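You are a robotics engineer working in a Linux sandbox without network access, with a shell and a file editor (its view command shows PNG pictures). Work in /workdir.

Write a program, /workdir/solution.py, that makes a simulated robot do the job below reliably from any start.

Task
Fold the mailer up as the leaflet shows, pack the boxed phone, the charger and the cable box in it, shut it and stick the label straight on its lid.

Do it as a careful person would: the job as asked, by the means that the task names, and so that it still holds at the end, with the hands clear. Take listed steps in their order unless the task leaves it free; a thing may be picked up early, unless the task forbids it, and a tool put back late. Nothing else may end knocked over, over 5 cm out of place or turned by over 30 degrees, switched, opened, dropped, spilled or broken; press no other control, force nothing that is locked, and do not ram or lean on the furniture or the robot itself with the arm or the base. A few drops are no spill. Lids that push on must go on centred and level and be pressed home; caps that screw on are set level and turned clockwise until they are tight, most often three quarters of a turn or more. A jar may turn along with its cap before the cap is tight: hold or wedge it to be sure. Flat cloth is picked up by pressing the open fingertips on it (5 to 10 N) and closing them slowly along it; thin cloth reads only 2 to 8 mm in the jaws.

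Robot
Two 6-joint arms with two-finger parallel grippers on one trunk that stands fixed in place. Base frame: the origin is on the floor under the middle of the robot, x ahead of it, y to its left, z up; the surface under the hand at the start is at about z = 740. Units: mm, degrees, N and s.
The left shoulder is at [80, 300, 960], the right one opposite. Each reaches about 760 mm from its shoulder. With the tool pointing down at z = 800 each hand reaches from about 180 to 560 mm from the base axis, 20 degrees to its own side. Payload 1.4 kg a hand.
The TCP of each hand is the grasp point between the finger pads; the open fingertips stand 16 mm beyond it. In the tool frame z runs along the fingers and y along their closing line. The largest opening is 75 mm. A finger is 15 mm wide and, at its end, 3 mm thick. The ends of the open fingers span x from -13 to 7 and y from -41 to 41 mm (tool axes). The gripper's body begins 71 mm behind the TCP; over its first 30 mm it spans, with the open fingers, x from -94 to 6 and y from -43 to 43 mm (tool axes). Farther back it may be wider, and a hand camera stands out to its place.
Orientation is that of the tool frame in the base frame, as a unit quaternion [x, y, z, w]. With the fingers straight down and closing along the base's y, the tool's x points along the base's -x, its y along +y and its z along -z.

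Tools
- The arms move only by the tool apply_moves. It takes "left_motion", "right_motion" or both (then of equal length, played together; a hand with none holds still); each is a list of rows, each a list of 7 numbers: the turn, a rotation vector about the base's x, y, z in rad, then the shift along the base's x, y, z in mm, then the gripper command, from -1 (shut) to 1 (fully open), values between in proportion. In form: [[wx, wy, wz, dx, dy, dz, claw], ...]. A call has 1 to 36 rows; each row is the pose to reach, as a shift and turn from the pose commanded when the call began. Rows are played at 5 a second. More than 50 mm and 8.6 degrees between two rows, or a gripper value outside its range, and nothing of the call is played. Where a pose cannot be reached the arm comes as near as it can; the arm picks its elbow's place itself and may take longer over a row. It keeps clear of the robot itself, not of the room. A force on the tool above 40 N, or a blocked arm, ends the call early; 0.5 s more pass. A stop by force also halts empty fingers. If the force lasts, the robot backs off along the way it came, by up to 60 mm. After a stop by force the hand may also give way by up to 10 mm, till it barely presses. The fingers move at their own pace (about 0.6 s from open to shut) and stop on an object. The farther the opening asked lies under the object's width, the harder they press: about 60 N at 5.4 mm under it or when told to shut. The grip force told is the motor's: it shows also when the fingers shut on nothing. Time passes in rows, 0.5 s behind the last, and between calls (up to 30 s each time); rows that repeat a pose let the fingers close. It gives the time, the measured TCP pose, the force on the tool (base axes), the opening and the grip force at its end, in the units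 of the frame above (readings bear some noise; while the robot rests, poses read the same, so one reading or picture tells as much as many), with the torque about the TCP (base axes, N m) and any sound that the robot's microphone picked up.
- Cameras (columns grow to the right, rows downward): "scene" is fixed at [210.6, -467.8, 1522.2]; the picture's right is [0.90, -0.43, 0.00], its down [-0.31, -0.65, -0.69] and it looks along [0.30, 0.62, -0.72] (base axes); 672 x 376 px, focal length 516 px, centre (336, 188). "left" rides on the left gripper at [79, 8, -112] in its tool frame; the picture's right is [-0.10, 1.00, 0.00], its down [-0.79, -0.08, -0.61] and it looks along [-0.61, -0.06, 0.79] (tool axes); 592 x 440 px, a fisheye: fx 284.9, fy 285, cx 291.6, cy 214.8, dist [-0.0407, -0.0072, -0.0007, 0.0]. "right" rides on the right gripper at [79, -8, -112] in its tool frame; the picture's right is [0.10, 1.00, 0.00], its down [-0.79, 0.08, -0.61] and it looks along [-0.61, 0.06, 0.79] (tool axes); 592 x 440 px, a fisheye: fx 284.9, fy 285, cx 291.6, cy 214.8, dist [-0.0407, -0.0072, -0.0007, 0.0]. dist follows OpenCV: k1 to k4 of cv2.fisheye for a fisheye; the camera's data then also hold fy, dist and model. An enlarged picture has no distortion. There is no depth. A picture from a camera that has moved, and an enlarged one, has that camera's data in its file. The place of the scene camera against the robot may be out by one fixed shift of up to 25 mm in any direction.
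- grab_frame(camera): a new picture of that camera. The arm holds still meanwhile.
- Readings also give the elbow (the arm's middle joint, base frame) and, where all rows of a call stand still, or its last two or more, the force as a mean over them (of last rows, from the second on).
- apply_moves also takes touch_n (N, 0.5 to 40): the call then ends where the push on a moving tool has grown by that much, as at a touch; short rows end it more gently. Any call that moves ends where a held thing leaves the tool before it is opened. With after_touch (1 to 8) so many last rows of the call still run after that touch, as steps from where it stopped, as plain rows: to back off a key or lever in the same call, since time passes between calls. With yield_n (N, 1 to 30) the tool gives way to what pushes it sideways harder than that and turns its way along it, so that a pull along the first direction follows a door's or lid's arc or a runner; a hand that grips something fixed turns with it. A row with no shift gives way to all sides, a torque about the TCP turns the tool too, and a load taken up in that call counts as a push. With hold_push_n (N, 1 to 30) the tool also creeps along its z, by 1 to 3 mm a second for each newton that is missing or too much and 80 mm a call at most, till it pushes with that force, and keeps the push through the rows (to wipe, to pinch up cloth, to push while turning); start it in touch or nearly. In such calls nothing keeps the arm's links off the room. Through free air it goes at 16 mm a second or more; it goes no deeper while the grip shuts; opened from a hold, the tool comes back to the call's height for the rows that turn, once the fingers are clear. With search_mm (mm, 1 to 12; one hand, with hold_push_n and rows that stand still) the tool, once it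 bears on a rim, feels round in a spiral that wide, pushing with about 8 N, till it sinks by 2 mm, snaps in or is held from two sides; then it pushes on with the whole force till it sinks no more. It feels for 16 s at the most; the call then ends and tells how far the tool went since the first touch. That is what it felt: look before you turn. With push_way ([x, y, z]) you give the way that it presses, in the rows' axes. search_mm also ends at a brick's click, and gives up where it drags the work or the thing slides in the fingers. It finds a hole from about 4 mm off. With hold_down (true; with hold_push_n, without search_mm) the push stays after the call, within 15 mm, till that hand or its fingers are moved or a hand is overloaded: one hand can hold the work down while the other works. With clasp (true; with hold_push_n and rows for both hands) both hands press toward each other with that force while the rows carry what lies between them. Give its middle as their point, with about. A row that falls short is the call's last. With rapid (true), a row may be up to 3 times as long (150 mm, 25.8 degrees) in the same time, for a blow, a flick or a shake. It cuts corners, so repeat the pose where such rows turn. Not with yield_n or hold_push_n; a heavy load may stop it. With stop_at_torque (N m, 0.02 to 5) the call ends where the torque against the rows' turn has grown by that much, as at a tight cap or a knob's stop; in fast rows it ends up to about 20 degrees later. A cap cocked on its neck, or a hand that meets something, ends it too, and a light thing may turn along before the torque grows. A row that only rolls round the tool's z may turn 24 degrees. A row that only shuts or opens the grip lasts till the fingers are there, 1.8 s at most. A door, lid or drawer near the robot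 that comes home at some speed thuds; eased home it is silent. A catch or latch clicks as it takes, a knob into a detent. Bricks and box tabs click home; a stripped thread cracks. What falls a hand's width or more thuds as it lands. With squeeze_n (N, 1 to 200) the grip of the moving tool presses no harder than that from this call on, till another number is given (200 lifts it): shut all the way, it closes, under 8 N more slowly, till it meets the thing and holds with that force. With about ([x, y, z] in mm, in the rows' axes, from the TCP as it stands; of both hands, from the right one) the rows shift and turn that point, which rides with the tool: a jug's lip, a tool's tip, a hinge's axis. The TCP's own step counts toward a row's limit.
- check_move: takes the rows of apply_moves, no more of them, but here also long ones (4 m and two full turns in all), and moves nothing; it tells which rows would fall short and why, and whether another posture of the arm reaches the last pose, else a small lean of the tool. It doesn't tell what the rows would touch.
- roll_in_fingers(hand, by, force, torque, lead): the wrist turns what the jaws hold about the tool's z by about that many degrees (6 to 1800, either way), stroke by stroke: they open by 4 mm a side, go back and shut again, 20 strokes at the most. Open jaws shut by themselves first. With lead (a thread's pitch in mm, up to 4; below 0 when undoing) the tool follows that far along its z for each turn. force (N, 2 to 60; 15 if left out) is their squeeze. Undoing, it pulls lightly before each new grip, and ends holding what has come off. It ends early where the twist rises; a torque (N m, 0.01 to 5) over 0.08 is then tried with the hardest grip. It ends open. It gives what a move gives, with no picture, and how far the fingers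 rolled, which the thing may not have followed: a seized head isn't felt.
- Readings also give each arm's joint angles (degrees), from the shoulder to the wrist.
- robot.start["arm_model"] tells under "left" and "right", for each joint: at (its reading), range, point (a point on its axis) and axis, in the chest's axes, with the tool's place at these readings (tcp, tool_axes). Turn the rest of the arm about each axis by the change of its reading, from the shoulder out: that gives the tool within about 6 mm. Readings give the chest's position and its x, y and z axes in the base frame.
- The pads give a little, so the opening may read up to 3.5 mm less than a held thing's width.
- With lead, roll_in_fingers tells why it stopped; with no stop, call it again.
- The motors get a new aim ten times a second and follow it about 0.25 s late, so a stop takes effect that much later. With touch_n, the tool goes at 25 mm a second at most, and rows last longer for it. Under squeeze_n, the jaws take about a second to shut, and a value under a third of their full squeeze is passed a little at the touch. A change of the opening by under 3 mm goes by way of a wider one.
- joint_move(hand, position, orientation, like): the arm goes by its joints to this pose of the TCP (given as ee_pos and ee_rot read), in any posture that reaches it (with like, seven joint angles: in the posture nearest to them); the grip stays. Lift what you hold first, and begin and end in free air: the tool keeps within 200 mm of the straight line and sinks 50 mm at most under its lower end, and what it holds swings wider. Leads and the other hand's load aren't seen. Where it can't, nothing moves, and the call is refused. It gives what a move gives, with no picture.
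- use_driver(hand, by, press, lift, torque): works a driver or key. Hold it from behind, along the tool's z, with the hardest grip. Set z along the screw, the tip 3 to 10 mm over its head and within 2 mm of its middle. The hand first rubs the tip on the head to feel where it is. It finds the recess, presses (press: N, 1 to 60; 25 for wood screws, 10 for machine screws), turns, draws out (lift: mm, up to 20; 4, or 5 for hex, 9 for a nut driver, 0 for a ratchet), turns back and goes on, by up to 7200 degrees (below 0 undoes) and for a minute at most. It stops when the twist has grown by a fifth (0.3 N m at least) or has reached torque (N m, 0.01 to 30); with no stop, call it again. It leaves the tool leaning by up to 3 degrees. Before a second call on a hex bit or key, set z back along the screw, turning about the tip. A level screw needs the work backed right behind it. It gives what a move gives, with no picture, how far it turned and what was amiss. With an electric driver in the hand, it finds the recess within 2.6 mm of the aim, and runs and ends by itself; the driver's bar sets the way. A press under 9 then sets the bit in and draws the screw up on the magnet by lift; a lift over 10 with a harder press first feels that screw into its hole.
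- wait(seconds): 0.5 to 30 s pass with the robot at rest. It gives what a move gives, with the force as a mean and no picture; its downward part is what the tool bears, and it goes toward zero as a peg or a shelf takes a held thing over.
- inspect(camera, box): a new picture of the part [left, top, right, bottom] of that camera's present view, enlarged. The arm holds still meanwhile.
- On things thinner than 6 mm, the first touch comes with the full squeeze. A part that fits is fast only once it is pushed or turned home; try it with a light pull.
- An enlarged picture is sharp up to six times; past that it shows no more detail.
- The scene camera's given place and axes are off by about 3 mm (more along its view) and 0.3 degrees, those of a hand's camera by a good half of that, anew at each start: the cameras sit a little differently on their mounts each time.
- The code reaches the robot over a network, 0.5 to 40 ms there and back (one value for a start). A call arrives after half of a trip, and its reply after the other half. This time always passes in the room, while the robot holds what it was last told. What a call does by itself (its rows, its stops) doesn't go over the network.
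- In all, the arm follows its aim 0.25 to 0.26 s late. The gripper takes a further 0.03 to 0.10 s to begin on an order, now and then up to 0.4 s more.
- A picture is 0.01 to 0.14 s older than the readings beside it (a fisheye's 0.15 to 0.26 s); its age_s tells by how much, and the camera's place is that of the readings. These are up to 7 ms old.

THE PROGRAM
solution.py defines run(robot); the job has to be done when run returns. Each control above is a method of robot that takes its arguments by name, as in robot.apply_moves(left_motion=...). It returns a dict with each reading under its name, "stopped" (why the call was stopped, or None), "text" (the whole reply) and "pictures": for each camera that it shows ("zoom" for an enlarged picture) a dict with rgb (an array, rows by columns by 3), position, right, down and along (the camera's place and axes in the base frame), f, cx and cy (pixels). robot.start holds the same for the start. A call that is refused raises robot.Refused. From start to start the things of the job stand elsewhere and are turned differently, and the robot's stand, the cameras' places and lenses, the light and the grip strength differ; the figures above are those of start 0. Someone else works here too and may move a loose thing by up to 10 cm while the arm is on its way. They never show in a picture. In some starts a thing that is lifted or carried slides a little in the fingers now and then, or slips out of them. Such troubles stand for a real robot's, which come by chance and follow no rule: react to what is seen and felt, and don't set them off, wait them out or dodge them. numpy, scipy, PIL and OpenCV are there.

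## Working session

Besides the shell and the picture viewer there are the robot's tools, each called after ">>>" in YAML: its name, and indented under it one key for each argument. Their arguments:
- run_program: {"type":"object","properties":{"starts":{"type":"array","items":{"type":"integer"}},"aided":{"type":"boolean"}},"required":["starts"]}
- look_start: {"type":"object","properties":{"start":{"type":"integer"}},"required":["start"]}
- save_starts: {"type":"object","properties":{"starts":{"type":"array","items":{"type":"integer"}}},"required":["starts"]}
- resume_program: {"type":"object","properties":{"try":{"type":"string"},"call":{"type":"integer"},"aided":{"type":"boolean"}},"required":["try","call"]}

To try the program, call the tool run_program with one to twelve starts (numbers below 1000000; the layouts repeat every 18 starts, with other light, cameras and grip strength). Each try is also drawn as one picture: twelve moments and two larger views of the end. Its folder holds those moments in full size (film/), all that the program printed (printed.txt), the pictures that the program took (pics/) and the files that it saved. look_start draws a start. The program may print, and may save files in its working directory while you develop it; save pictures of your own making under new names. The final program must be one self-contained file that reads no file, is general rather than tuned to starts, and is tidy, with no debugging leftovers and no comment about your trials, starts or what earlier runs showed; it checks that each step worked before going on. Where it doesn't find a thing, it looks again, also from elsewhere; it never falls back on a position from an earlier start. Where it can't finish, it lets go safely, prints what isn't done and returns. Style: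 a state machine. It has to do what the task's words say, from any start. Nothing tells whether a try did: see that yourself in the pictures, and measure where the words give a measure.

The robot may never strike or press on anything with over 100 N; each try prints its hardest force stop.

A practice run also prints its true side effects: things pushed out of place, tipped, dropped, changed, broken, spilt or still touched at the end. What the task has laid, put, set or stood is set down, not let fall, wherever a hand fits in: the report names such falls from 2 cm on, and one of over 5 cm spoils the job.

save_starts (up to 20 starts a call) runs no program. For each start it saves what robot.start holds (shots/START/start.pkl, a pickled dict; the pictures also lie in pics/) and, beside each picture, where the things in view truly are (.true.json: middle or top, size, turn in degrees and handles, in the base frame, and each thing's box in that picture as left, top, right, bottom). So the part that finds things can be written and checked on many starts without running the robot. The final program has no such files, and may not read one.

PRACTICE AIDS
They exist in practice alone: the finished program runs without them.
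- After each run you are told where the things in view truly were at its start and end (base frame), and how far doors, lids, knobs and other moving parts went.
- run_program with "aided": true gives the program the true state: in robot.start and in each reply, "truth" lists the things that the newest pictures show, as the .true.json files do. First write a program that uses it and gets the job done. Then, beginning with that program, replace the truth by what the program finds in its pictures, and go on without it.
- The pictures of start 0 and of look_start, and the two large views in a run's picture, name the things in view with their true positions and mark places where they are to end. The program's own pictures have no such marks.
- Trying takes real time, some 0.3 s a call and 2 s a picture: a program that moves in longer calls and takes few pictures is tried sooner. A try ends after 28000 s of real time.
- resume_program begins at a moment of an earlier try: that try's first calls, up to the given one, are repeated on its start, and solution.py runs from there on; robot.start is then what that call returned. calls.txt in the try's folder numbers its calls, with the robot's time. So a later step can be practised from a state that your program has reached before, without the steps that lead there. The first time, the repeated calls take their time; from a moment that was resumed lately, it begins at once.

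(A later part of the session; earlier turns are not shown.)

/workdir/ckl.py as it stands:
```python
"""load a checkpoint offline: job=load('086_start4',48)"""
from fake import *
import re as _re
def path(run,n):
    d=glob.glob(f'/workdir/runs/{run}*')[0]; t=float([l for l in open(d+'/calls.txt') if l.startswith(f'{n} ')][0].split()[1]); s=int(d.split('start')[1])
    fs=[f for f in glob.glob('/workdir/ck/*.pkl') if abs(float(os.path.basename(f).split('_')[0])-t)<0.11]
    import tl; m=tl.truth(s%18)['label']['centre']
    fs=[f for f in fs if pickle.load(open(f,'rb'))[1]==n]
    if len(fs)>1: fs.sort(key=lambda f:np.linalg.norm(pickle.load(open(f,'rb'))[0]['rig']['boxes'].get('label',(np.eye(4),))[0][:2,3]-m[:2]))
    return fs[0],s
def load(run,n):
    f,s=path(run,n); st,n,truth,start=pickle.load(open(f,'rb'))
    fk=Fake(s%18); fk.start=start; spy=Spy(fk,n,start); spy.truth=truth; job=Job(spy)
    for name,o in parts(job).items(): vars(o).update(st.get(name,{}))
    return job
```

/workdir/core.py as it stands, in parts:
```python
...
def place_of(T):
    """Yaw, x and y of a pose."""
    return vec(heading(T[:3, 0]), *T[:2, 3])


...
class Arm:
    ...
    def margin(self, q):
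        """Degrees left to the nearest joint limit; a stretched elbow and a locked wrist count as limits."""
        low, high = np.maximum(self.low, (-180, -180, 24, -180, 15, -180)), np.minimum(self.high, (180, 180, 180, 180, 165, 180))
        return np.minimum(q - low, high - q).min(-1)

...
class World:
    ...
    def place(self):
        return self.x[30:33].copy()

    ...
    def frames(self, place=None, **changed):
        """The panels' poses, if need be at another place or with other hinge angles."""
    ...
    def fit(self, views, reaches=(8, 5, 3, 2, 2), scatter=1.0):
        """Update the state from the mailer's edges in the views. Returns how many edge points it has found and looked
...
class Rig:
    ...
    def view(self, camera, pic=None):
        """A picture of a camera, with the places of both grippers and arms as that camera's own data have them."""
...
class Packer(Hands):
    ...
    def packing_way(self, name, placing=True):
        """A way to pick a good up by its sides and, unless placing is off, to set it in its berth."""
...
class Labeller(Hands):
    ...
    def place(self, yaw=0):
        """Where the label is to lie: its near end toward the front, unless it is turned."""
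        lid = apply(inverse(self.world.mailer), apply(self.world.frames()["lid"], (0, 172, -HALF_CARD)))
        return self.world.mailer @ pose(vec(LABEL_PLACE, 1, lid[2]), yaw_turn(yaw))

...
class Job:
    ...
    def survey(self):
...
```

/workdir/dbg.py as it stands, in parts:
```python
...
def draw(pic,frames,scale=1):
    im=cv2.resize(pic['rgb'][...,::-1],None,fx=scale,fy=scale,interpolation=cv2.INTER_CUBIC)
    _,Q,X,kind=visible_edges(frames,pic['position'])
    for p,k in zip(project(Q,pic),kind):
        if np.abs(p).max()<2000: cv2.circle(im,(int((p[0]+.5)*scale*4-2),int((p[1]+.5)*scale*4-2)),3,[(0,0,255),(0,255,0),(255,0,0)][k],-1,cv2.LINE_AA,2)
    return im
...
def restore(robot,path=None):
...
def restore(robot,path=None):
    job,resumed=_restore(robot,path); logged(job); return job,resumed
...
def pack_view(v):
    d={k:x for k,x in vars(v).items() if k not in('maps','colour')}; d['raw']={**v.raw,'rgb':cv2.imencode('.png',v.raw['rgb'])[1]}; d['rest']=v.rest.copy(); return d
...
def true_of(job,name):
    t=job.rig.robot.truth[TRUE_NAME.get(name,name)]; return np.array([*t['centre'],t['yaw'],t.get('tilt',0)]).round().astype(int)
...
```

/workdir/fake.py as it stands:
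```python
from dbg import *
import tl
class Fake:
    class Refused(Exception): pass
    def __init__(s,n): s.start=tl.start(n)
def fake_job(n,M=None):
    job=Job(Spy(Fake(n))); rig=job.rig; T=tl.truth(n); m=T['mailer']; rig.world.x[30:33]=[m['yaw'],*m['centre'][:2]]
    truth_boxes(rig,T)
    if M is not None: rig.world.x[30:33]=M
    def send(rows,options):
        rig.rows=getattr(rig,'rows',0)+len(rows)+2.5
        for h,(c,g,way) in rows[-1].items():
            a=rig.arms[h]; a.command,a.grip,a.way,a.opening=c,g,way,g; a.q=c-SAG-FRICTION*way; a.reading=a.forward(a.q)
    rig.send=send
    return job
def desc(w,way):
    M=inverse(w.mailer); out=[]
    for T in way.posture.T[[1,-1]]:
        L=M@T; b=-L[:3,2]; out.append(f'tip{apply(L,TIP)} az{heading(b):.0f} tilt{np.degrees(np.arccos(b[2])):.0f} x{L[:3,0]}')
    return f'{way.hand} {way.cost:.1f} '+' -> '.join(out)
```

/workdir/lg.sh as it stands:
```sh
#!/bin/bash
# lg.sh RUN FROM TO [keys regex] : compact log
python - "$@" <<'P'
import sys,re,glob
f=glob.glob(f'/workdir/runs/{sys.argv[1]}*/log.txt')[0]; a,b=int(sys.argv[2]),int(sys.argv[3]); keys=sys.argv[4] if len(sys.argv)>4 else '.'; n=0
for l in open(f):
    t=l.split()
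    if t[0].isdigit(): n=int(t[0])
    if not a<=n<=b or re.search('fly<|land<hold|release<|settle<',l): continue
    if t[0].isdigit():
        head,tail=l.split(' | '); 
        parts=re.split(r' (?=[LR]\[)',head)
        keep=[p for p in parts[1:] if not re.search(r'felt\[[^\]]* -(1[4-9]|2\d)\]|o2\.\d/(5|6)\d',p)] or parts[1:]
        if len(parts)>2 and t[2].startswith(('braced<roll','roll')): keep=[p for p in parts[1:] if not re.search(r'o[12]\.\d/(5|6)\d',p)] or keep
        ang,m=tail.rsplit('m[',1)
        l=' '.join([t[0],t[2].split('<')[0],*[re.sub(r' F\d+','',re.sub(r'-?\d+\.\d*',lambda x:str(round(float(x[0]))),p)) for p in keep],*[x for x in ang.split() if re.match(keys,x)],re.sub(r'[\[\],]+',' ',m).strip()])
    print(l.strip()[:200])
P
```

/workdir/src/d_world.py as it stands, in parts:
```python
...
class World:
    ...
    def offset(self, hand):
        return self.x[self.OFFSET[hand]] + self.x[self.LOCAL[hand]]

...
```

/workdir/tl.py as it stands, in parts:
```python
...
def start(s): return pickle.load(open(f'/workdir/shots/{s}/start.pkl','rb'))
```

```bash
cd /workdir && ./lg.sh 095_start21 244 266 'outerR|topR|innerR|beR|feR' | cut -c1-140; grep -n 'def lookout' -A3 src/f_eyes.py | head -3; sed -n '/def travel/,$p' src/e_rig.py
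```

```text
track 245  121/155 d[-1 -4 -6] topR:51!56 front:87!80
246 pinch L[-44 -58 31] e[0 1 0] felt[0 0 0] o55/0 innerR=31 topR=56 feR=84 401  23 -92  0
247 pinch L[-42 -57 31] e[2 2 1] felt[-1 0 1] o2/56 innerR=31 topR=56 feR=84 405  23 -91  0
248 pinch L[-44 -57 30] e[0 2 -1] felt[0 -1 -8] o2/56 innerR=31 topR=56 feR=84 404  22 -92  0
track 250  180/234 d[-0 -4 -5]
251 braced R[135 -15 68] e[-1 0 0] felt[0 0 0] o62/0 topR=56 innerR=31 outerR=51 feR=84 beR=86 404  22 -92  0
252 braced R[97 -14 75] e[-3 1 6] felt[-2 1 -1] o62/0 innerR=31 topR=56 outerR=67 feR=86 beR=86 404  22 -92  0
253 braced R[74 -14 80] e[-6 0 13] felt[-3 1 -3] o62/0 topR=56 innerR=31 outerR=90 feR=92 beR=91 404  22 -92  0
254 braced R[70 -12 69] e[-10 9 11] felt[-2 0 -3] o50/0 innerR=31 topR=56 outerR=90 feR=90 beR=90 404  23 -92  0
255 braced R[72 -10 58] e[-8 12 14] felt[-1 0 -6] o46/0 innerR=33 topR=64 outerR=89 feR=89 beR=89 404  23 -92  0
256 braced R[86 -13 54] e[3 9 25] felt[-3 1 -14] o42/2 topR=73 innerR=39 outerR=78 feR=88 beR=87 404  23 -92  0
257 braced R[89 -12 53] e[4 10 37] felt[-4 1 -19] o34/2 topR=70 innerR=45 outerR=79 feR=88 beR=88 404  23 -92  0
258 braced R[92 -12 54] e[3 10 37] felt[-4 1 -17] o23/4 topR=70 innerR=49 outerR=81 feR=88 beR=88 404  23 -92  0
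259 lock L[-45 -59 29] e[0 2 -1] felt[0 -1 -8] o3/56 R[90 -12 56] e[-3 10 35] felt[-3 1 -17] o5/26 topR=92 innerR=32 outerR=90 feR=91 beR=90
260 roll R[85 -18 23] e[-8 4 2] felt[1 0 -1] o36/1 feR=89 innerR=54 outerR=89 topR=94 beR=89 404  23 -92  0
261 roll R[93 -30 90] e[0 0 -1] felt[0 0 0] o36/0 innerR=31 topR=56 feR=84 outerR=52 beR=86 404  23 -92  0
263 withdraw L[-80 -63 91] e[0 2 1] felt[0 0 0] o30/0 innerR=31 topR=56 feR=84 outerR=52 beR=86 404  23 -92  0
===== look
track 266  390/478 d[-0 -4 -7]
===== make_side R
325:    def lookout(self, target, hands=HANDS, hinges=(), steep=False):
326-        """The picture of a hand, with shut fingers, that has gone to where its camera has a good view of a point and of
327-        these hinges; a steep one looks into the box."""
    def travel(self, hand, stops):
        """Take a hand to the first of its stops, with room for all of them."""
        other = OTHER[hand]
        for aside in [[]] + [[other], [hand, other]] * (other not in self.busy):
            try:
                for each in aside:
                    self.park(each)
                self.make_room(hand, stops)
                return self.fly(hand, stops[0])
            except OutOfReach as trouble:
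                last = trouble
        raise last

    def fly(self, hand, stop, speed=260.0):
        """Take a hand through free air to a stop, round whatever is in the way."""
        arm, other = self.arms[hand], self.posture(OTHER[hand])
        told = Posture(self.arms[OTHER[hand]], self.arms[OTHER[hand]].command, other.opening[0])
        cloud, offset = card_cloud(self.world.frames()), self.world.offset(hand)
        start, goal, opening = arm.solve(self.here(hand).T), arm.solve(stop.T), max(stop.grip, arm.grip)
        if np.abs(goal - start).max() < 0.2 and stop.grip == arm.grip:
            return

        def room(q):
            posture = Posture(arm, q, opening)
            gaps = [posture.from_box(*box) for box in self.boxes.values()] + [posture.from_clutter(*layer) for layer in self.clutter]
            gaps += [posture.from_arm(other), Posture(arm, q - offset, opening).from_arm(told) - 20]
            return np.array([*gaps, posture.from_table(self.world.table, True), posture.from_cloud(cloud)]), posture
        at_ends, ends = room(np.array([start, goal]))

        def between(a, b, step):
            P = Posture(arm, np.array([a, (a + b) / 2, b]), opening).points
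            length = np.linalg.norm(np.diff(P, axis=0), axis=-1).sum(0).max()
            return np.linspace(a, b, int(max(length / step, np.abs(b - a).max() / 7)) + 2)[1:]

        def free(a, b, growth):
            q = between(a, b, 14)
            for part in (q[1::4], np.delete(q, np.s_[1::4], 0)):
                if len(part):
                    gaps, posture = room(part)
                    away = np.linalg.norm(posture.T[:, None, :3, 3] - ends.T[:, :3, 3], axis=-1)
                    if (gaps < np.minimum((at_ends[:, None] - 2 + growth * away).min(-1), 22)).any():
                        return False
            return True
        low, high = np.maximum(arm.low, (-90, -60, 30, -90, 20, -120)) + offset + 4, np.minimum(arm.high, 160) + offset - 4
        for growth in (0.15, 0.04):
            if path := find_path(start, goal, lambda a, b: free(a, b, growth), low, high, self.rng):
                break
        else:
            raise OutOfReach(f"there is no free way for the {hand} hand")
        q = np.concatenate([between(a, b, speed / 5) for a, b in zip([start] + path, path)])
        poses = arm.forward(q)
        kept = min(np.sum(np.maximum.accumulate(np.linalg.norm(poses[:, :3, 3] - ends.T[0, :3, 3], axis=1)) < 70), len(q) - 1)
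        self.follow({hand: [Stop(T, arm.grip if k < kept else stop.grip) for k, T in enumerate(poses)]}, 1 + 2 * (len(q) - kept < 3))
        if arm.checks < 4:
            arm.checks += 1
            arm.command = arm.command + (arm.q + SAG + FRICTION * arm.way - arm.command) / arm.checks

    def densify(self, hand, stops, speed):
        """The stops joined by straight lines of the fingertip, in steps of one row."""
        rows, last = [], self.here(hand)
        for stop in stops:
            A, B = last.T @ pose(TIP), stop.T @ pose(TIP)
            distance, angle = gap(A, B)
            needs = distance * 5 / speed, angle / 7, abs(stop.grip - last.grip) / 20, np.linalg.norm(stop.press - last.press) / 2.6
            count = max(1, int(np.ceil(max(needs) - 0.05)))
            for f in np.arange(1, count + 1) / count:
                rows.append(Stop(blend(A, B, f) @ pose(-TIP), last.grip + (stop.grip - last.grip) * f,
                                 last.press + (stop.press - last.press) * f, torque=last.torque + (stop.torque - last.torque) * f))
            last = stop
        return rows

    def commands(self, hand, rows):
        """Joint commands for the rows: ahead of the wanted angles by the friction, and by what the press takes."""
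        arm, offset = self.arms[hand], self.world.offset(hand)
        way, q, out = arm.way.copy(), self.world.true_joints(hand, arm.q, arm.way), []
        if self.goal[hand] is not None and self.goal[hand].load.any():
            q = arm.solve(self.goal[hand].T)
        turned_at = q.copy()
        for row in rows:
            q, command = self.aim(hand, row)
            if arm.margin(q - offset) < -2:
                raise OutOfReach(f"the {hand} arm cannot reach {row.T[:3, 3].round()}")
            moving = np.abs(q - turned_at) > 0.12
            way = np.where(moving, np.sign(q - turned_at), way)
            turned_at = np.where(moving, q, turned_at)
            out.append((np.clip(command + (FRICTION + LASH) * way, arm.low + 0.3, arm.high - 0.3), row.grip, way))
        return out

    def move(self, speed=150.0, hold=1, **stops):
        """Take each hand named through its stops, at speed mm a second."""
        self.follow({hand: self.densify(hand, way, speed) for hand, way in stops.items()}, hold)

    def go(self, hand, stops, speed=100.0, hold=1, **options):
        self.follow({hand: self.densify(hand, stops, speed)}, hold, **options)

    def follow(self, rows, hold=1, **options):
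        plans = {hand: self.commands(hand, rows[hand]) for hand in rows}
        for hand in rows:
            self.goal[hand] = rows[hand][-1]
        self.play(plans, hold, **options)

    def give(self, hand):
        """How far the joints give, in degrees, under a newton at the fingertip; how far the tip goes for a degree."""
        arm = self.arms[hand]
        J = arm.jacobian(arm.q, apply(arm.reading, TIP))[3:]
        return np.degrees(np.degrees(J.T) / 1000 / STIFFNESS[:, None]), J

    def felt(self, hand):
        """The force with which the fingertip presses, from how far the joints trail their command."""
        arm, doubt = self.arms[hand], vec(0.15, 0.35, 0.35, 0.25, 0.2, 0.2)
        trail = arm.command - arm.q - SAG - FRICTION * arm.way
        return np.linalg.lstsq(self.give(hand)[0] / doubt[:, None], trail / doubt, rcond=None)[0]

    def force_for(self, hand, shift):
        """The force that moves the fingertip so far."""
        give, J = self.give(hand)
        return np.linalg.solve(J @ give + 0.3 * np.eye(3), shift)

    def settle(self, hand, tolerance=1.2, tries=4):
        """Creep, joint by joint, until the fingertip is where the last move aimed it. Returns how far off it stays."""
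        arm, goal = self.arms[hand], self.goal[hand].T
        for attempt in range(tries + 1):
            now = self.world.tool(hand)
            error = np.concatenate([turn_of(goal[:3, :3] @ now[:3, :3].T), apply(goal, TIP) - apply(now, TIP)])
            if np.linalg.norm(error[3:]) < tolerance or attempt == tries:
                return np.linalg.norm(error[3:])
            weights = vec(0.5, 0.5, 0.5, 1, 1, 1)
            J = arm.jacobian(arm.q, apply(now, TIP)) * weights[:, None]
            best = None
            for flips in itertools.product((1, -1), repeat=6):
                way = np.where(arm.way == 0, 1, arm.way) * flips
                step, miss = nnls(np.vstack([J * way, 0.3 * np.eye(6)]), np.concatenate([error * weights, np.zeros(6)]))
                cost = miss + 0.5 * FRICTION @ (np.array(flips) < 0)
                if best is None or cost < best[0]:
                    best = cost, step * way
            step = np.where(np.abs(best[1]) > 0.02, best[1], 0)
            way = np.where(step == 0, arm.way, np.sign(step))
            command = np.where(way == arm.way, arm.command, arm.q + SAG + FRICTION * way) + step
            self.play({hand: [(command, arm.grip, way)]}, 1)

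    def play(self, plans, hold=1, **options):
        """Send joint commands (angles, opening, way of each joint) as rows of poses, split where a row is too long."""
        length = max(map(len, plans.values())) + hold
        plans = {hand: plan + plan[-1:] * (length - len(plan)) for hand, plan in plans.items()}
        last = {hand: self.arms[hand].command for hand in plans}
        rows = []
        for k in range(length):
            count = 1
            for hand, plan in plans.items():
                distance, angle = gap(self.arms[hand].forward(last[hand]), self.arms[hand].forward(plan[k][0]))
                count = max(count, int(max(distance / 47, angle / 8.1)) + 1)
            for f in np.arange(1, count + 1) / count:
                rows.append({hand: (last[hand] + (plan[k][0] - last[hand]) * f, *plan[k][1:]) for hand, plan in plans.items()})
            last = {hand: plan[k][0] for hand, plan in plans.items()}
        for first in range(0, len(rows), 36):
            self.send(rows[first:first + 36], options)

    def send(self, rows, options):
        motions = {}
        for hand in rows[0]:
            arm = self.arms[hand]
            start = arm.forward(arm.command)
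            motions[hand + "_motion"] = []
            for row in rows:
                T = arm.forward(row[hand][0])
                step = [*np.radians(turn_of(T[:3, :3] @ start[:3, :3].T)), *(T[:3, 3] - start[:3, 3])]
                motions[hand + "_motion"].append([float(x) for x in (*step, np.clip(row[hand][1] / 37.5 - 1, -1, 1))])
        reply = self.robot.apply_moves(**motions, **options)
        self.take(reply)
        missed, goals = [float(mm) for mm in re.findall(r"short by ([\d.]+) mm", reply["text"])], dict(self.goal)
        short = max(missed, default=0) > 15
        for hand, (command, grip, way) in rows[-1].items():
            arm = self.arms[hand]
            arm.command, arm.grip, arm.way, arm.checks = command, grip, way, 0 if missed else arm.checks
            if short:
                arm.command, self.goal[hand] = arm.q + SAG + FRICTION * way, None
        if reply["stopped"]:                        # which makes both arms forget their commands
            self.take(self.robot.wait(seconds=0.5))
            kept = {hand: [(arm.command, arm.grip, arm.way)] for hand, arm in self.arms.items() if hand in self.busy}
            for hand, arm in self.arms.items():
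                arm.command, arm.checks, self.goal[hand] = arm.q.copy(), 0, None
            if "left the tool" in reply["stopped"] and not any(self.arms[hand].load for hand in rows[0]):
                left = rows[min(int(re.search(r"row (\d+)", reply["stopped"])[1]), len(rows)) - 1:]
                self.goal = {hand: goals[hand] if hand in kept or hand in rows[0] else None for hand in HANDS}
                return self.play(kept | {hand: [row[hand] for row in left] for hand in rows[0]}, 0, **options)
            raise Trouble(f"the move was {reply['stopped']}")
        if short:
            raise OutOfReach("the move fell short")

    def take(self, reply):
        for hand, arm in self.arms.items():
            before = arm.q
            arm.read(reply)
            if np.abs(arm.q - before).max() > 0.25:
                self.world.drift(hand, np.linalg.norm(arm.q - before))
        self.heard += " ".join(line for line in reply["text"].splitlines() if "sound" in line or "heard" in line)

    def view(self, camera, pic=None):
        """A picture of a camera, with the places of both grippers and arms as that camera's own data have them."""
        pic = pic or self.robot.grab_frame(camera=camera)["pictures"][camera]
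        world = self.world
        if camera == "scene":
            D = inverse(twist(world.x[World.SCENE], pic["position"]))
        else:
            D = self.arms[camera].reading @ inverse(world.tool(camera))
        hands = [(D @ world.tool(hand), self.arms[hand].opening) for hand in HANDS]
        balls = [(apply(D, centre), radius) for hand in HANDS if hand != camera
                 for centre, radius in zip(self.posture(hand).balls[0], BALL_SIZE)]
        goods = [self.boxes[name] for name in GOODS if name in self.boxes]
        goods += [(world.tool(hand) @ arm.load[0], arm.load[1]) for hand, arm in self.arms.items() if arm.load]
        if camera == "scene":
            return View(camera, pic, hands, balls, goods=goods)
        arm = self.arms[camera]
        view = View(camera, pic, hands, balls, arm.q.copy(), arm.way.copy(), goods)
        if arm.opening < 0.4 and camera not in self.busy and len(world.tip_marks[camera]) < 9:
            world.tip_marks[camera] += [mark for mark in [view.tip_mark(arm.reading)] if mark is not None]
        return view

    def close_up(self, centre, radius):
        """An enlarged picture of the scene camera round a point."""
        pic = self.robot.start["pictures"]["scene"]
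        height, width = pic["rgb"].shape[:2]
        half = min(pic["f"] * radius / np.linalg.norm(centre - pic["position"]), height / 2) * vec(width / height, 1)
        middle = np.clip(project(centre, pic)[0], half, vec(width, height) - half)
        reply = self.robot.inspect(camera="scene", box=[int(x) for x in (*(middle - half), *(middle + half))])
        return self.view("scene", reply["pictures"]["zoom"])
```

```bash
cd /workdir && export OMP_NUM_THREADS=1; sed -n '405,414p' runs/095_start31/calls.txt | cut -c1-80; cat > t1.py <<'P'
from ckl import *
for run,n in (('095_start31',414),('095_start25',486),('095_start24',515)):
    job=load(run,n); p=job.packer; rig=job.rig; w=job.world
    print(run,place_of(rig.boxes['charger'][0]).round(), w.place.round(), true_of(job,'charger'))
    for placing in (False,True):
        way=p.packing_way('charger',placing); print('pack',way.cost)
    why(job,way)
P
python t1.py
```

```text
405 821.5 s apply_moves
406 821.6 s grab_frame
407 825.8 s apply_moves
408 825.8 s grab_frame
409 827.6 s apply_moves
410 827.6 s grab_frame
411 831.8 s apply_moves
412 831.8 s grab_frame
413 831.9 s inspect
414 834.3 s wait
095_start31 [  7. 657. 251.] [-93. 395. -44.] [650 252 753 180   0]
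pack 431.46869546659417
pack 431.46869159574845
    right 431.5 tip[-82. 44. -12.] az-170 tilt0 x[1. 0.2 0. ] -> tip[-50. 1. 97.] az-180 tilt0 x[ 1. -0. 0.]
    margin [-10. -10. -10.  14.  27.  27.  14.] worst q [ 45.  83.  14.  84.  88. -49.] table 10.0 {'crossbar': 23, 'phone': 2}
    card wingL:-14 wingL:-13 back:-3 topL:42 topL:-0 topL:-0 topL:42
095_start25 [-175.  636.  234.] [-92. 400.  51.] [632 238 753   4   0]
pack 428.7993569471092
pack 428.79935314075385
    right 428.8 tip[ 13. 41. -11.] az-173 tilt0 x[1. 0.1 0. ] -> tip[-13. -20. 86.] az-180 tilt0 x[ 1. -0. 0.]
    margin [-9. -9. -9. -9. -9. -9. -9.] worst q [ 45.  82.  15.  81.  86. -50.] table 10.0 {'crossbar': 23, 'phone': -7}
    card lid:-10 lid:-9 lid:2 front:32 front:17 front:13 front:30
095_start24 [-168.  690.  338.] [-89. 361.  33.] [ 692  336  753 -168    0]
pack 430.5105329642795
pack 430.5105329642795
    left 430.5 tip[-302. 230. -3.] az-169 tilt0 x[-1. -0.2 -0. ] -> tip[-51. 7. 97.] az-180 tilt0 x[-1. -0. -0.]
    margin [-10. -10. -10.  31.  44.  44.  31.] worst q [  1.  80.  14.  86.  90. -78.] table 18.0 {'cable box': 0, 'phone': 4}
    card wingL:85 wingL:102 wingL:103 lid:44 lid:23 lid:18 lid:40
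```

```bash
cd /workdir && export OMP_NUM_THREADS=1; ./lg.sh 095_start30 61 127 'back|lid|flap' | cut -c1-130 | awk 'NR<4 || !/braced/ || NR%2' | head -42; python - <<'P'
from tt import *
ims=[]
for n in (68,):
    job,views,rec=load('095_start30',n); w=job.world; ims.append(draw(w.pic(views[0]),w.frames(),1))
import glob
for f in sorted(glob.glob('runs/095_start30/tr_*.pkl')):
    n=int(f[-8:-4])
    if 75<n<100:
        job,views,rec=load('095_start30',n); w=job.world; last=draw(w.pic(views[0]),w.frames(),1); print(n)
        if n<86: keep=last
cv2.imwrite('tmp.png',np.hstack(ims+[keep]))
P
```

```text
track 63  281/282 d[-2 11 -4]
64 hold R[100 -7 24] e[-4 2 3] felt[1 0 1] 276  178 -88  0
track 68 FAILED 72/169 d[-2 11 -4]
69 let_go L[10 297 30] e[3 -4 -4] felt[0 0 0] flap=21 276  178 -88  0
70 let_go R[102 -4 4] e[-3 4 3] felt[0 0 -1] flap=21 276  178 -88  0
71 withdraw R[135 3 53] e[0 0 0] felt[0 0 -1] flap=21 276  178 -88  0
===== look
track 74  444/468 d[-2 10 -4]
===== raise_back
track 77  291/291 d[-3 13 -4]
78 hold R[103 -11 21] e[-2 -1 0] felt[0 0 0] flap=21 276  178 -88  0
track 82  128/144 d[-3 19 -5]
83 push L[26 302 20] e[4 18 16] felt[0 -2 -1] flap=21 276  178 -88  0
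85 braced L[24 256 74] e[1 -6 -3] felt[0 -1 1] flap=32 lid=8 back=9 276  178 -88  0
87 braced L[27 193 157] e[2 0 2] felt[0 0 1] flap=27 276  178 -88  0
89 braced L[24 100 196 ] e[1 -2 2] felt[0 0 -1] 276  178 -88  0
91 braced L[22 10 196] e[0 -1 4 ] felt[1 0 -2] 276  178 -88  0
93 braced L[20 -72 154] e[-2 -3 1] felt[1 0 -3] 276  178 -88  0
97 withdraw R[145 -9 66] e[2 0 -1] felt[-1 0 -1] 276  179 -88  0
===== look
track 100  614/672 d[-2 10 -5]
===== raise_back
track 103  292/292 d[-3 13 -4]
104 hold R[102 -9 22] e[-2 0 2] felt[0 1 1] 276  179 -88  0
track 108  28/180 d[-0 22 29]
109 let_go R[132 -23 5] e[-5 3 4] felt[0 0 -1] flap=27 277  180 -88  0
110 withdraw R[169 -18 52] e[1 -1 -2] felt[0 0 0] flap=27 277  180 -88  0
===== look
track 113  427/453 d[-2 9 -5]
===== raise_back
track 116  286/287 d[-3 11 -5]
117 hold R[102 -9 22] e[-2 -1 1] felt[0 0 0] flap=27 277  180 -88  0
track 121 FAILED 58/166 d[-3 11 -5]
122 let_go R[102 -5 6] e[-2 4 4 ] felt[0 0 -1] flap=27 277  180 -88  0
123 withdraw R[138 1 52] e[1 -1 -2] felt[0 0 0] flap=27 277  180 -88  0
===== look
track 126  500/523 d[-2 9 -5]
77
82
```

View /workdir/tmp.png

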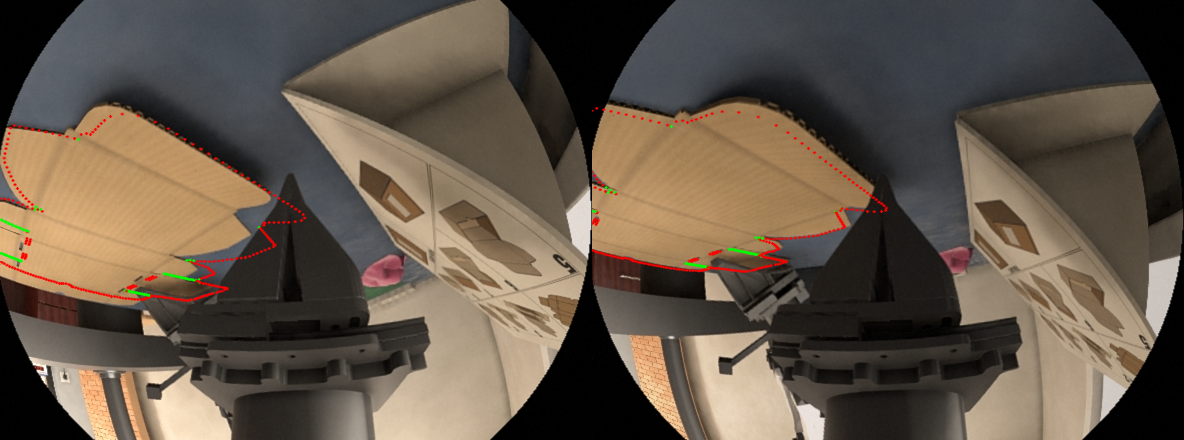

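```bash
cd /workdir && export OMP_NUM_THREADS=1; grep -nE '^(66|67|79|80|81|83|84) |TEXT' runs/095_start30/log.txt | cut -c1-260; python - <<'P'
from tt import *
import glob
np.set_printoptions(precision=1,suppress=True)
for n in (68,82,108,121,63,74):
    job,views,rec=load('095_start30',n); w=job.world; v=views[0]; a=job.rig.arms[v.camera]
    print(n,v.camera,v.q,v.way,'off',w.offset(v.camera),'margin',a.margin(v.q).round(), 'age',v.raw.get('age_s'))
print(a.low,a.high)
P
sed -n '/def aim/,/^$/p' src/e_rig.py; sed -n '/    def fit/,$p' src/d_world.py; grep -n 'LASH\s*=\|SAG\s*=\|FRICTION\s*=\|STIFFNESS\s*=' src/*.py
```

```text
50:66 t155 land<hold R[105.4 -8.6 -1.1] e[1. -0.3 -2.8] felt[-1 1 -17] F18 | m[276, 178][-88, 0]
51:67 t159 fly<travel L[8.3 295.7 27.9] e[0.5 -5.3 -6.8] felt[0 1 1] F8 R[105.5 -8.7 -1.1] e[1. -0.4 -2.9] felt[-1 1 -17] F20 | flap=21 m[276, 178][-88, 0]
63:79 t179 land<hold R[106.1 -11.3 9.1] e[1.6 -0.9 -1.2] felt[0 0 -1] F2 | flap=21 m[276, 178][-88, 0]
64:80 t182 land<hold R[105.3 -12.1 -0.2] e[0.8 -1.7 -2. ] felt[-1 1 -17] F23 | flap=21 m[276, 178][-88, 0]
65:81 t183 fly<travel L[-1.4 293.7 28.2] e[-3.2 -3. -4.5] felt[0 0 0] F3 R[105.3 -12.1 -0.2] e[0.8 -1.7 -2. ] felt[-1 1 -17] F23 | flap=21 m[276, 178][-88, 0]
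67:83 t185 push<push_held L[26.4 302.5 20.2] e[4.4 17.8 16.1] felt[0 -2 -1] F5 R[104.8 -18.1 -0.2] e[0.8 -0.7 -1.9] felt[-1 1 -17] F23 | flap=21 m[276, 178][-88, 0]
68:84 t186 braced<drive L[24. 277.1 7.6] e[2. -7.6 3.4] felt[0 -2 0] F7 R[106. -15.4 -0.2] e[2. 2. -1.9] felt[-2 2 -18] F24 | flap=26 m[276, 178][-88, 0]
68 left [   7.    76.7   27.2   81.5   59.1 -105.8] [ 1.  1. -1.  1. -1. -1.] off [ 3.1 -0.7  0.5 -3.9  4.  -3.8] margin 3.0 age 0.224
82 left [  3.1  74.6  32.9  76.7  50.6 -98.6] [-1. -1.  1. -1. -1.  1.] off [ 3.2 -0.7  0.6 -4.   4.  -3.7] margin 9.0 age 0.237
108 left [   4.3   75.8   29.6   77.8   49.9 -102. ] [-1.  1. -1. -1. -1. -1.] off [ 3.4 -0.7  0.5 -3.9  3.9 -3.8] margin 6.0 age 0.227
121 left [   4.1   74.7   31.    79.5   49.9 -100.6] [-1. -1.  1.  1. -1.  1.] off [ 3.5 -0.9  0.2 -4.9  4.2 -4.3] margin 7.0 age 0.24
63 right [ 38.4  27.2 122.7  11.7  58.4  92.9] [-1.  1.  1.  1. -1.  1.] off [-2.6  2.1 -1.5  3.2  0.2  1.7] margin 25.0 age 0.238
74 right [44.5 33.5 88.4 28.9 63.5 54.1] [ 1.  1. -1.  1.  1. -1.] off [-2.4  1.6 -1.3  3.4  0.7  2.1] margin 48.0 age 0.25
[-148.  -88.    2.  -88.    2. -118.] [173. 118. 175.  88. 178. 118.]
    def aim(self, hand, stop):
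        """True joint angles at a stop, and their command: less the offsets, plus what the weight and the press take."""
        arm = self.arms[hand]
        q = arm.solve(stop.T)
        lead = 0
        if stop.load.any():
            J = arm.jacobian(q, apply(stop.T, TIP))
            lead = np.degrees(stop.load @ J / STIFFNESS)
            lead *= self.MOST_LEAD / max(np.linalg.norm(J[3:] @ lead), self.MOST_LEAD)
        return q, q - self.world.offset(hand) + SAG + lead

    def fit(self, views, reaches=(8, 5, 3, 2, 2), scatter=1.0):
        """Update the state from the mailer's edges in the views. Returns how many edge points it has found and looked
        for; those with card on both sides, which are often too faint, count for little."""
        sigma = np.concatenate([self.HAND_SCATTER * (scatter if v.camera != "scene" else 1e-3) for v in views])
        size = self.SIZE + len(sigma)
        prior = np.zeros((size, size))
        prior[:self.SIZE, :self.SIZE] = np.linalg.inv(self.P)
        prior[self.SIZE:, self.SIZE:] = np.diag(sigma ** -2.0)
        mean = np.concatenate([self.x, np.zeros(len(sigma))])
        A, found, sought = prior, 0, 0
        for reach in reaches:
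            equations = self.edge_equations(views, reach)
            if not equations:
                break
            J, offset, weight, kind = equations
            x = np.concatenate([self.x] + [v.rest for v in views])
            step = np.zeros(size)
            for width in (0.7 * reach, 0.4 * reach, 0.3 * reach, max(0.6, 0.2 * reach)):
                W = weight / (1 + ((offset - J @ step) / width) ** 2) / (1.2 + 0.3 * width) ** 2
                A = J.T @ (J * W[:, None]) + prior
                step = np.linalg.solve(A, J.T @ (W * offset) - prior @ (x - mean))
            x += step
            self.x = x[:self.SIZE]
            for view, rest in zip(views, x[self.SIZE:].reshape(-1, 6)):
                view.rest = rest
            good = (weight > 0.05) & (np.abs(offset - J @ step) < 1.3)
            worth = np.where(kind == AGAINST_ROOM, 1, 0.25)
            found, sought = worth[good].sum(), worth.sum()
        self.P = np.linalg.inv(A)[:self.SIZE, :self.SIZE]
        self.P = (self.P + self.P.T) / 2
        return found, sought

src/b_arm.py:5:FRICTION = vec(0.38, 1.1, 0.97, 0.86, 0.72, 0.72)   # degrees by which a joint trails its command
src/b_arm.py:6:SAG = vec(0, -0.11, -0.12, -0.07, 0, 0)             # degrees of command that the arm's weight takes
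src/b_arm.py:7:LASH = vec(0.15, 0.07, 0.06, 0.27, 0.25, 0.33)      # degrees by which a link trails its motor
src/b_arm.py:8:STIFFNESS = vec(80, 80, 80, 10, 10, 10)             # N m per radian
```

```bash
cd /workdir && python - <<'P'
import cv2,numpy as np,glob
fs=sorted(glob.glob('runs/095_start27/pics/*'))
print([f.split('/')[-1] for f in fs if f.endswith('png')][:30])
a=cv2.imread('runs/095_start27/pics/012_scene.png'); b=cv2.imread('runs/095_start27/pics/000_scene.png')
cv2.imwrite('tmp.png',np.hstack([a,b]))
P
cat > solution.py <<'P'
import sys; sys.path.insert(0,'/workdir')
from dbg import *
def run(robot):
    job,_=restore(robot); rig=job.rig; view=rig.view; V=[]
    def viewed(*a,**k): v=view(*a,**k); V.append(pack_view(v)); return v
    rig.view=viewed; w=job.world; fit=w.fit
    def f(*a,**k): r=fit(*a,**k); print(r,w.x[30:34].round(),w.x[24:30].round(1)); return r
    w.fit=f
    try: job.survey()
    except Trouble as e: print(e)
    pickle.dump(dict(views=V,x=w.x,P=w.P,marks=w.tip_marks,model=robot.start['arm_model']),open('sv.pkl','wb'))
P
```

```text
['000_left.png', '000_right.png', '000_scene.png', '003_left.png', '004_right.png', '007_left.png', '008_right.png', '010_left.png', '011_right.png', '012_scene.png', '014_left.png', '015_right.png', '018_left.png', '019_right.png', '021_left.png', '022_right.png', '026_left.png', '027_right.png', '029_left.png', '030_right.png', '032_left.png', '033_right.png', '034_scene.png', '036_left.png', '037_right.png', '040_left.png', '041_right.png', '043_left.png', '044_right.png', '048_left.png']
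```

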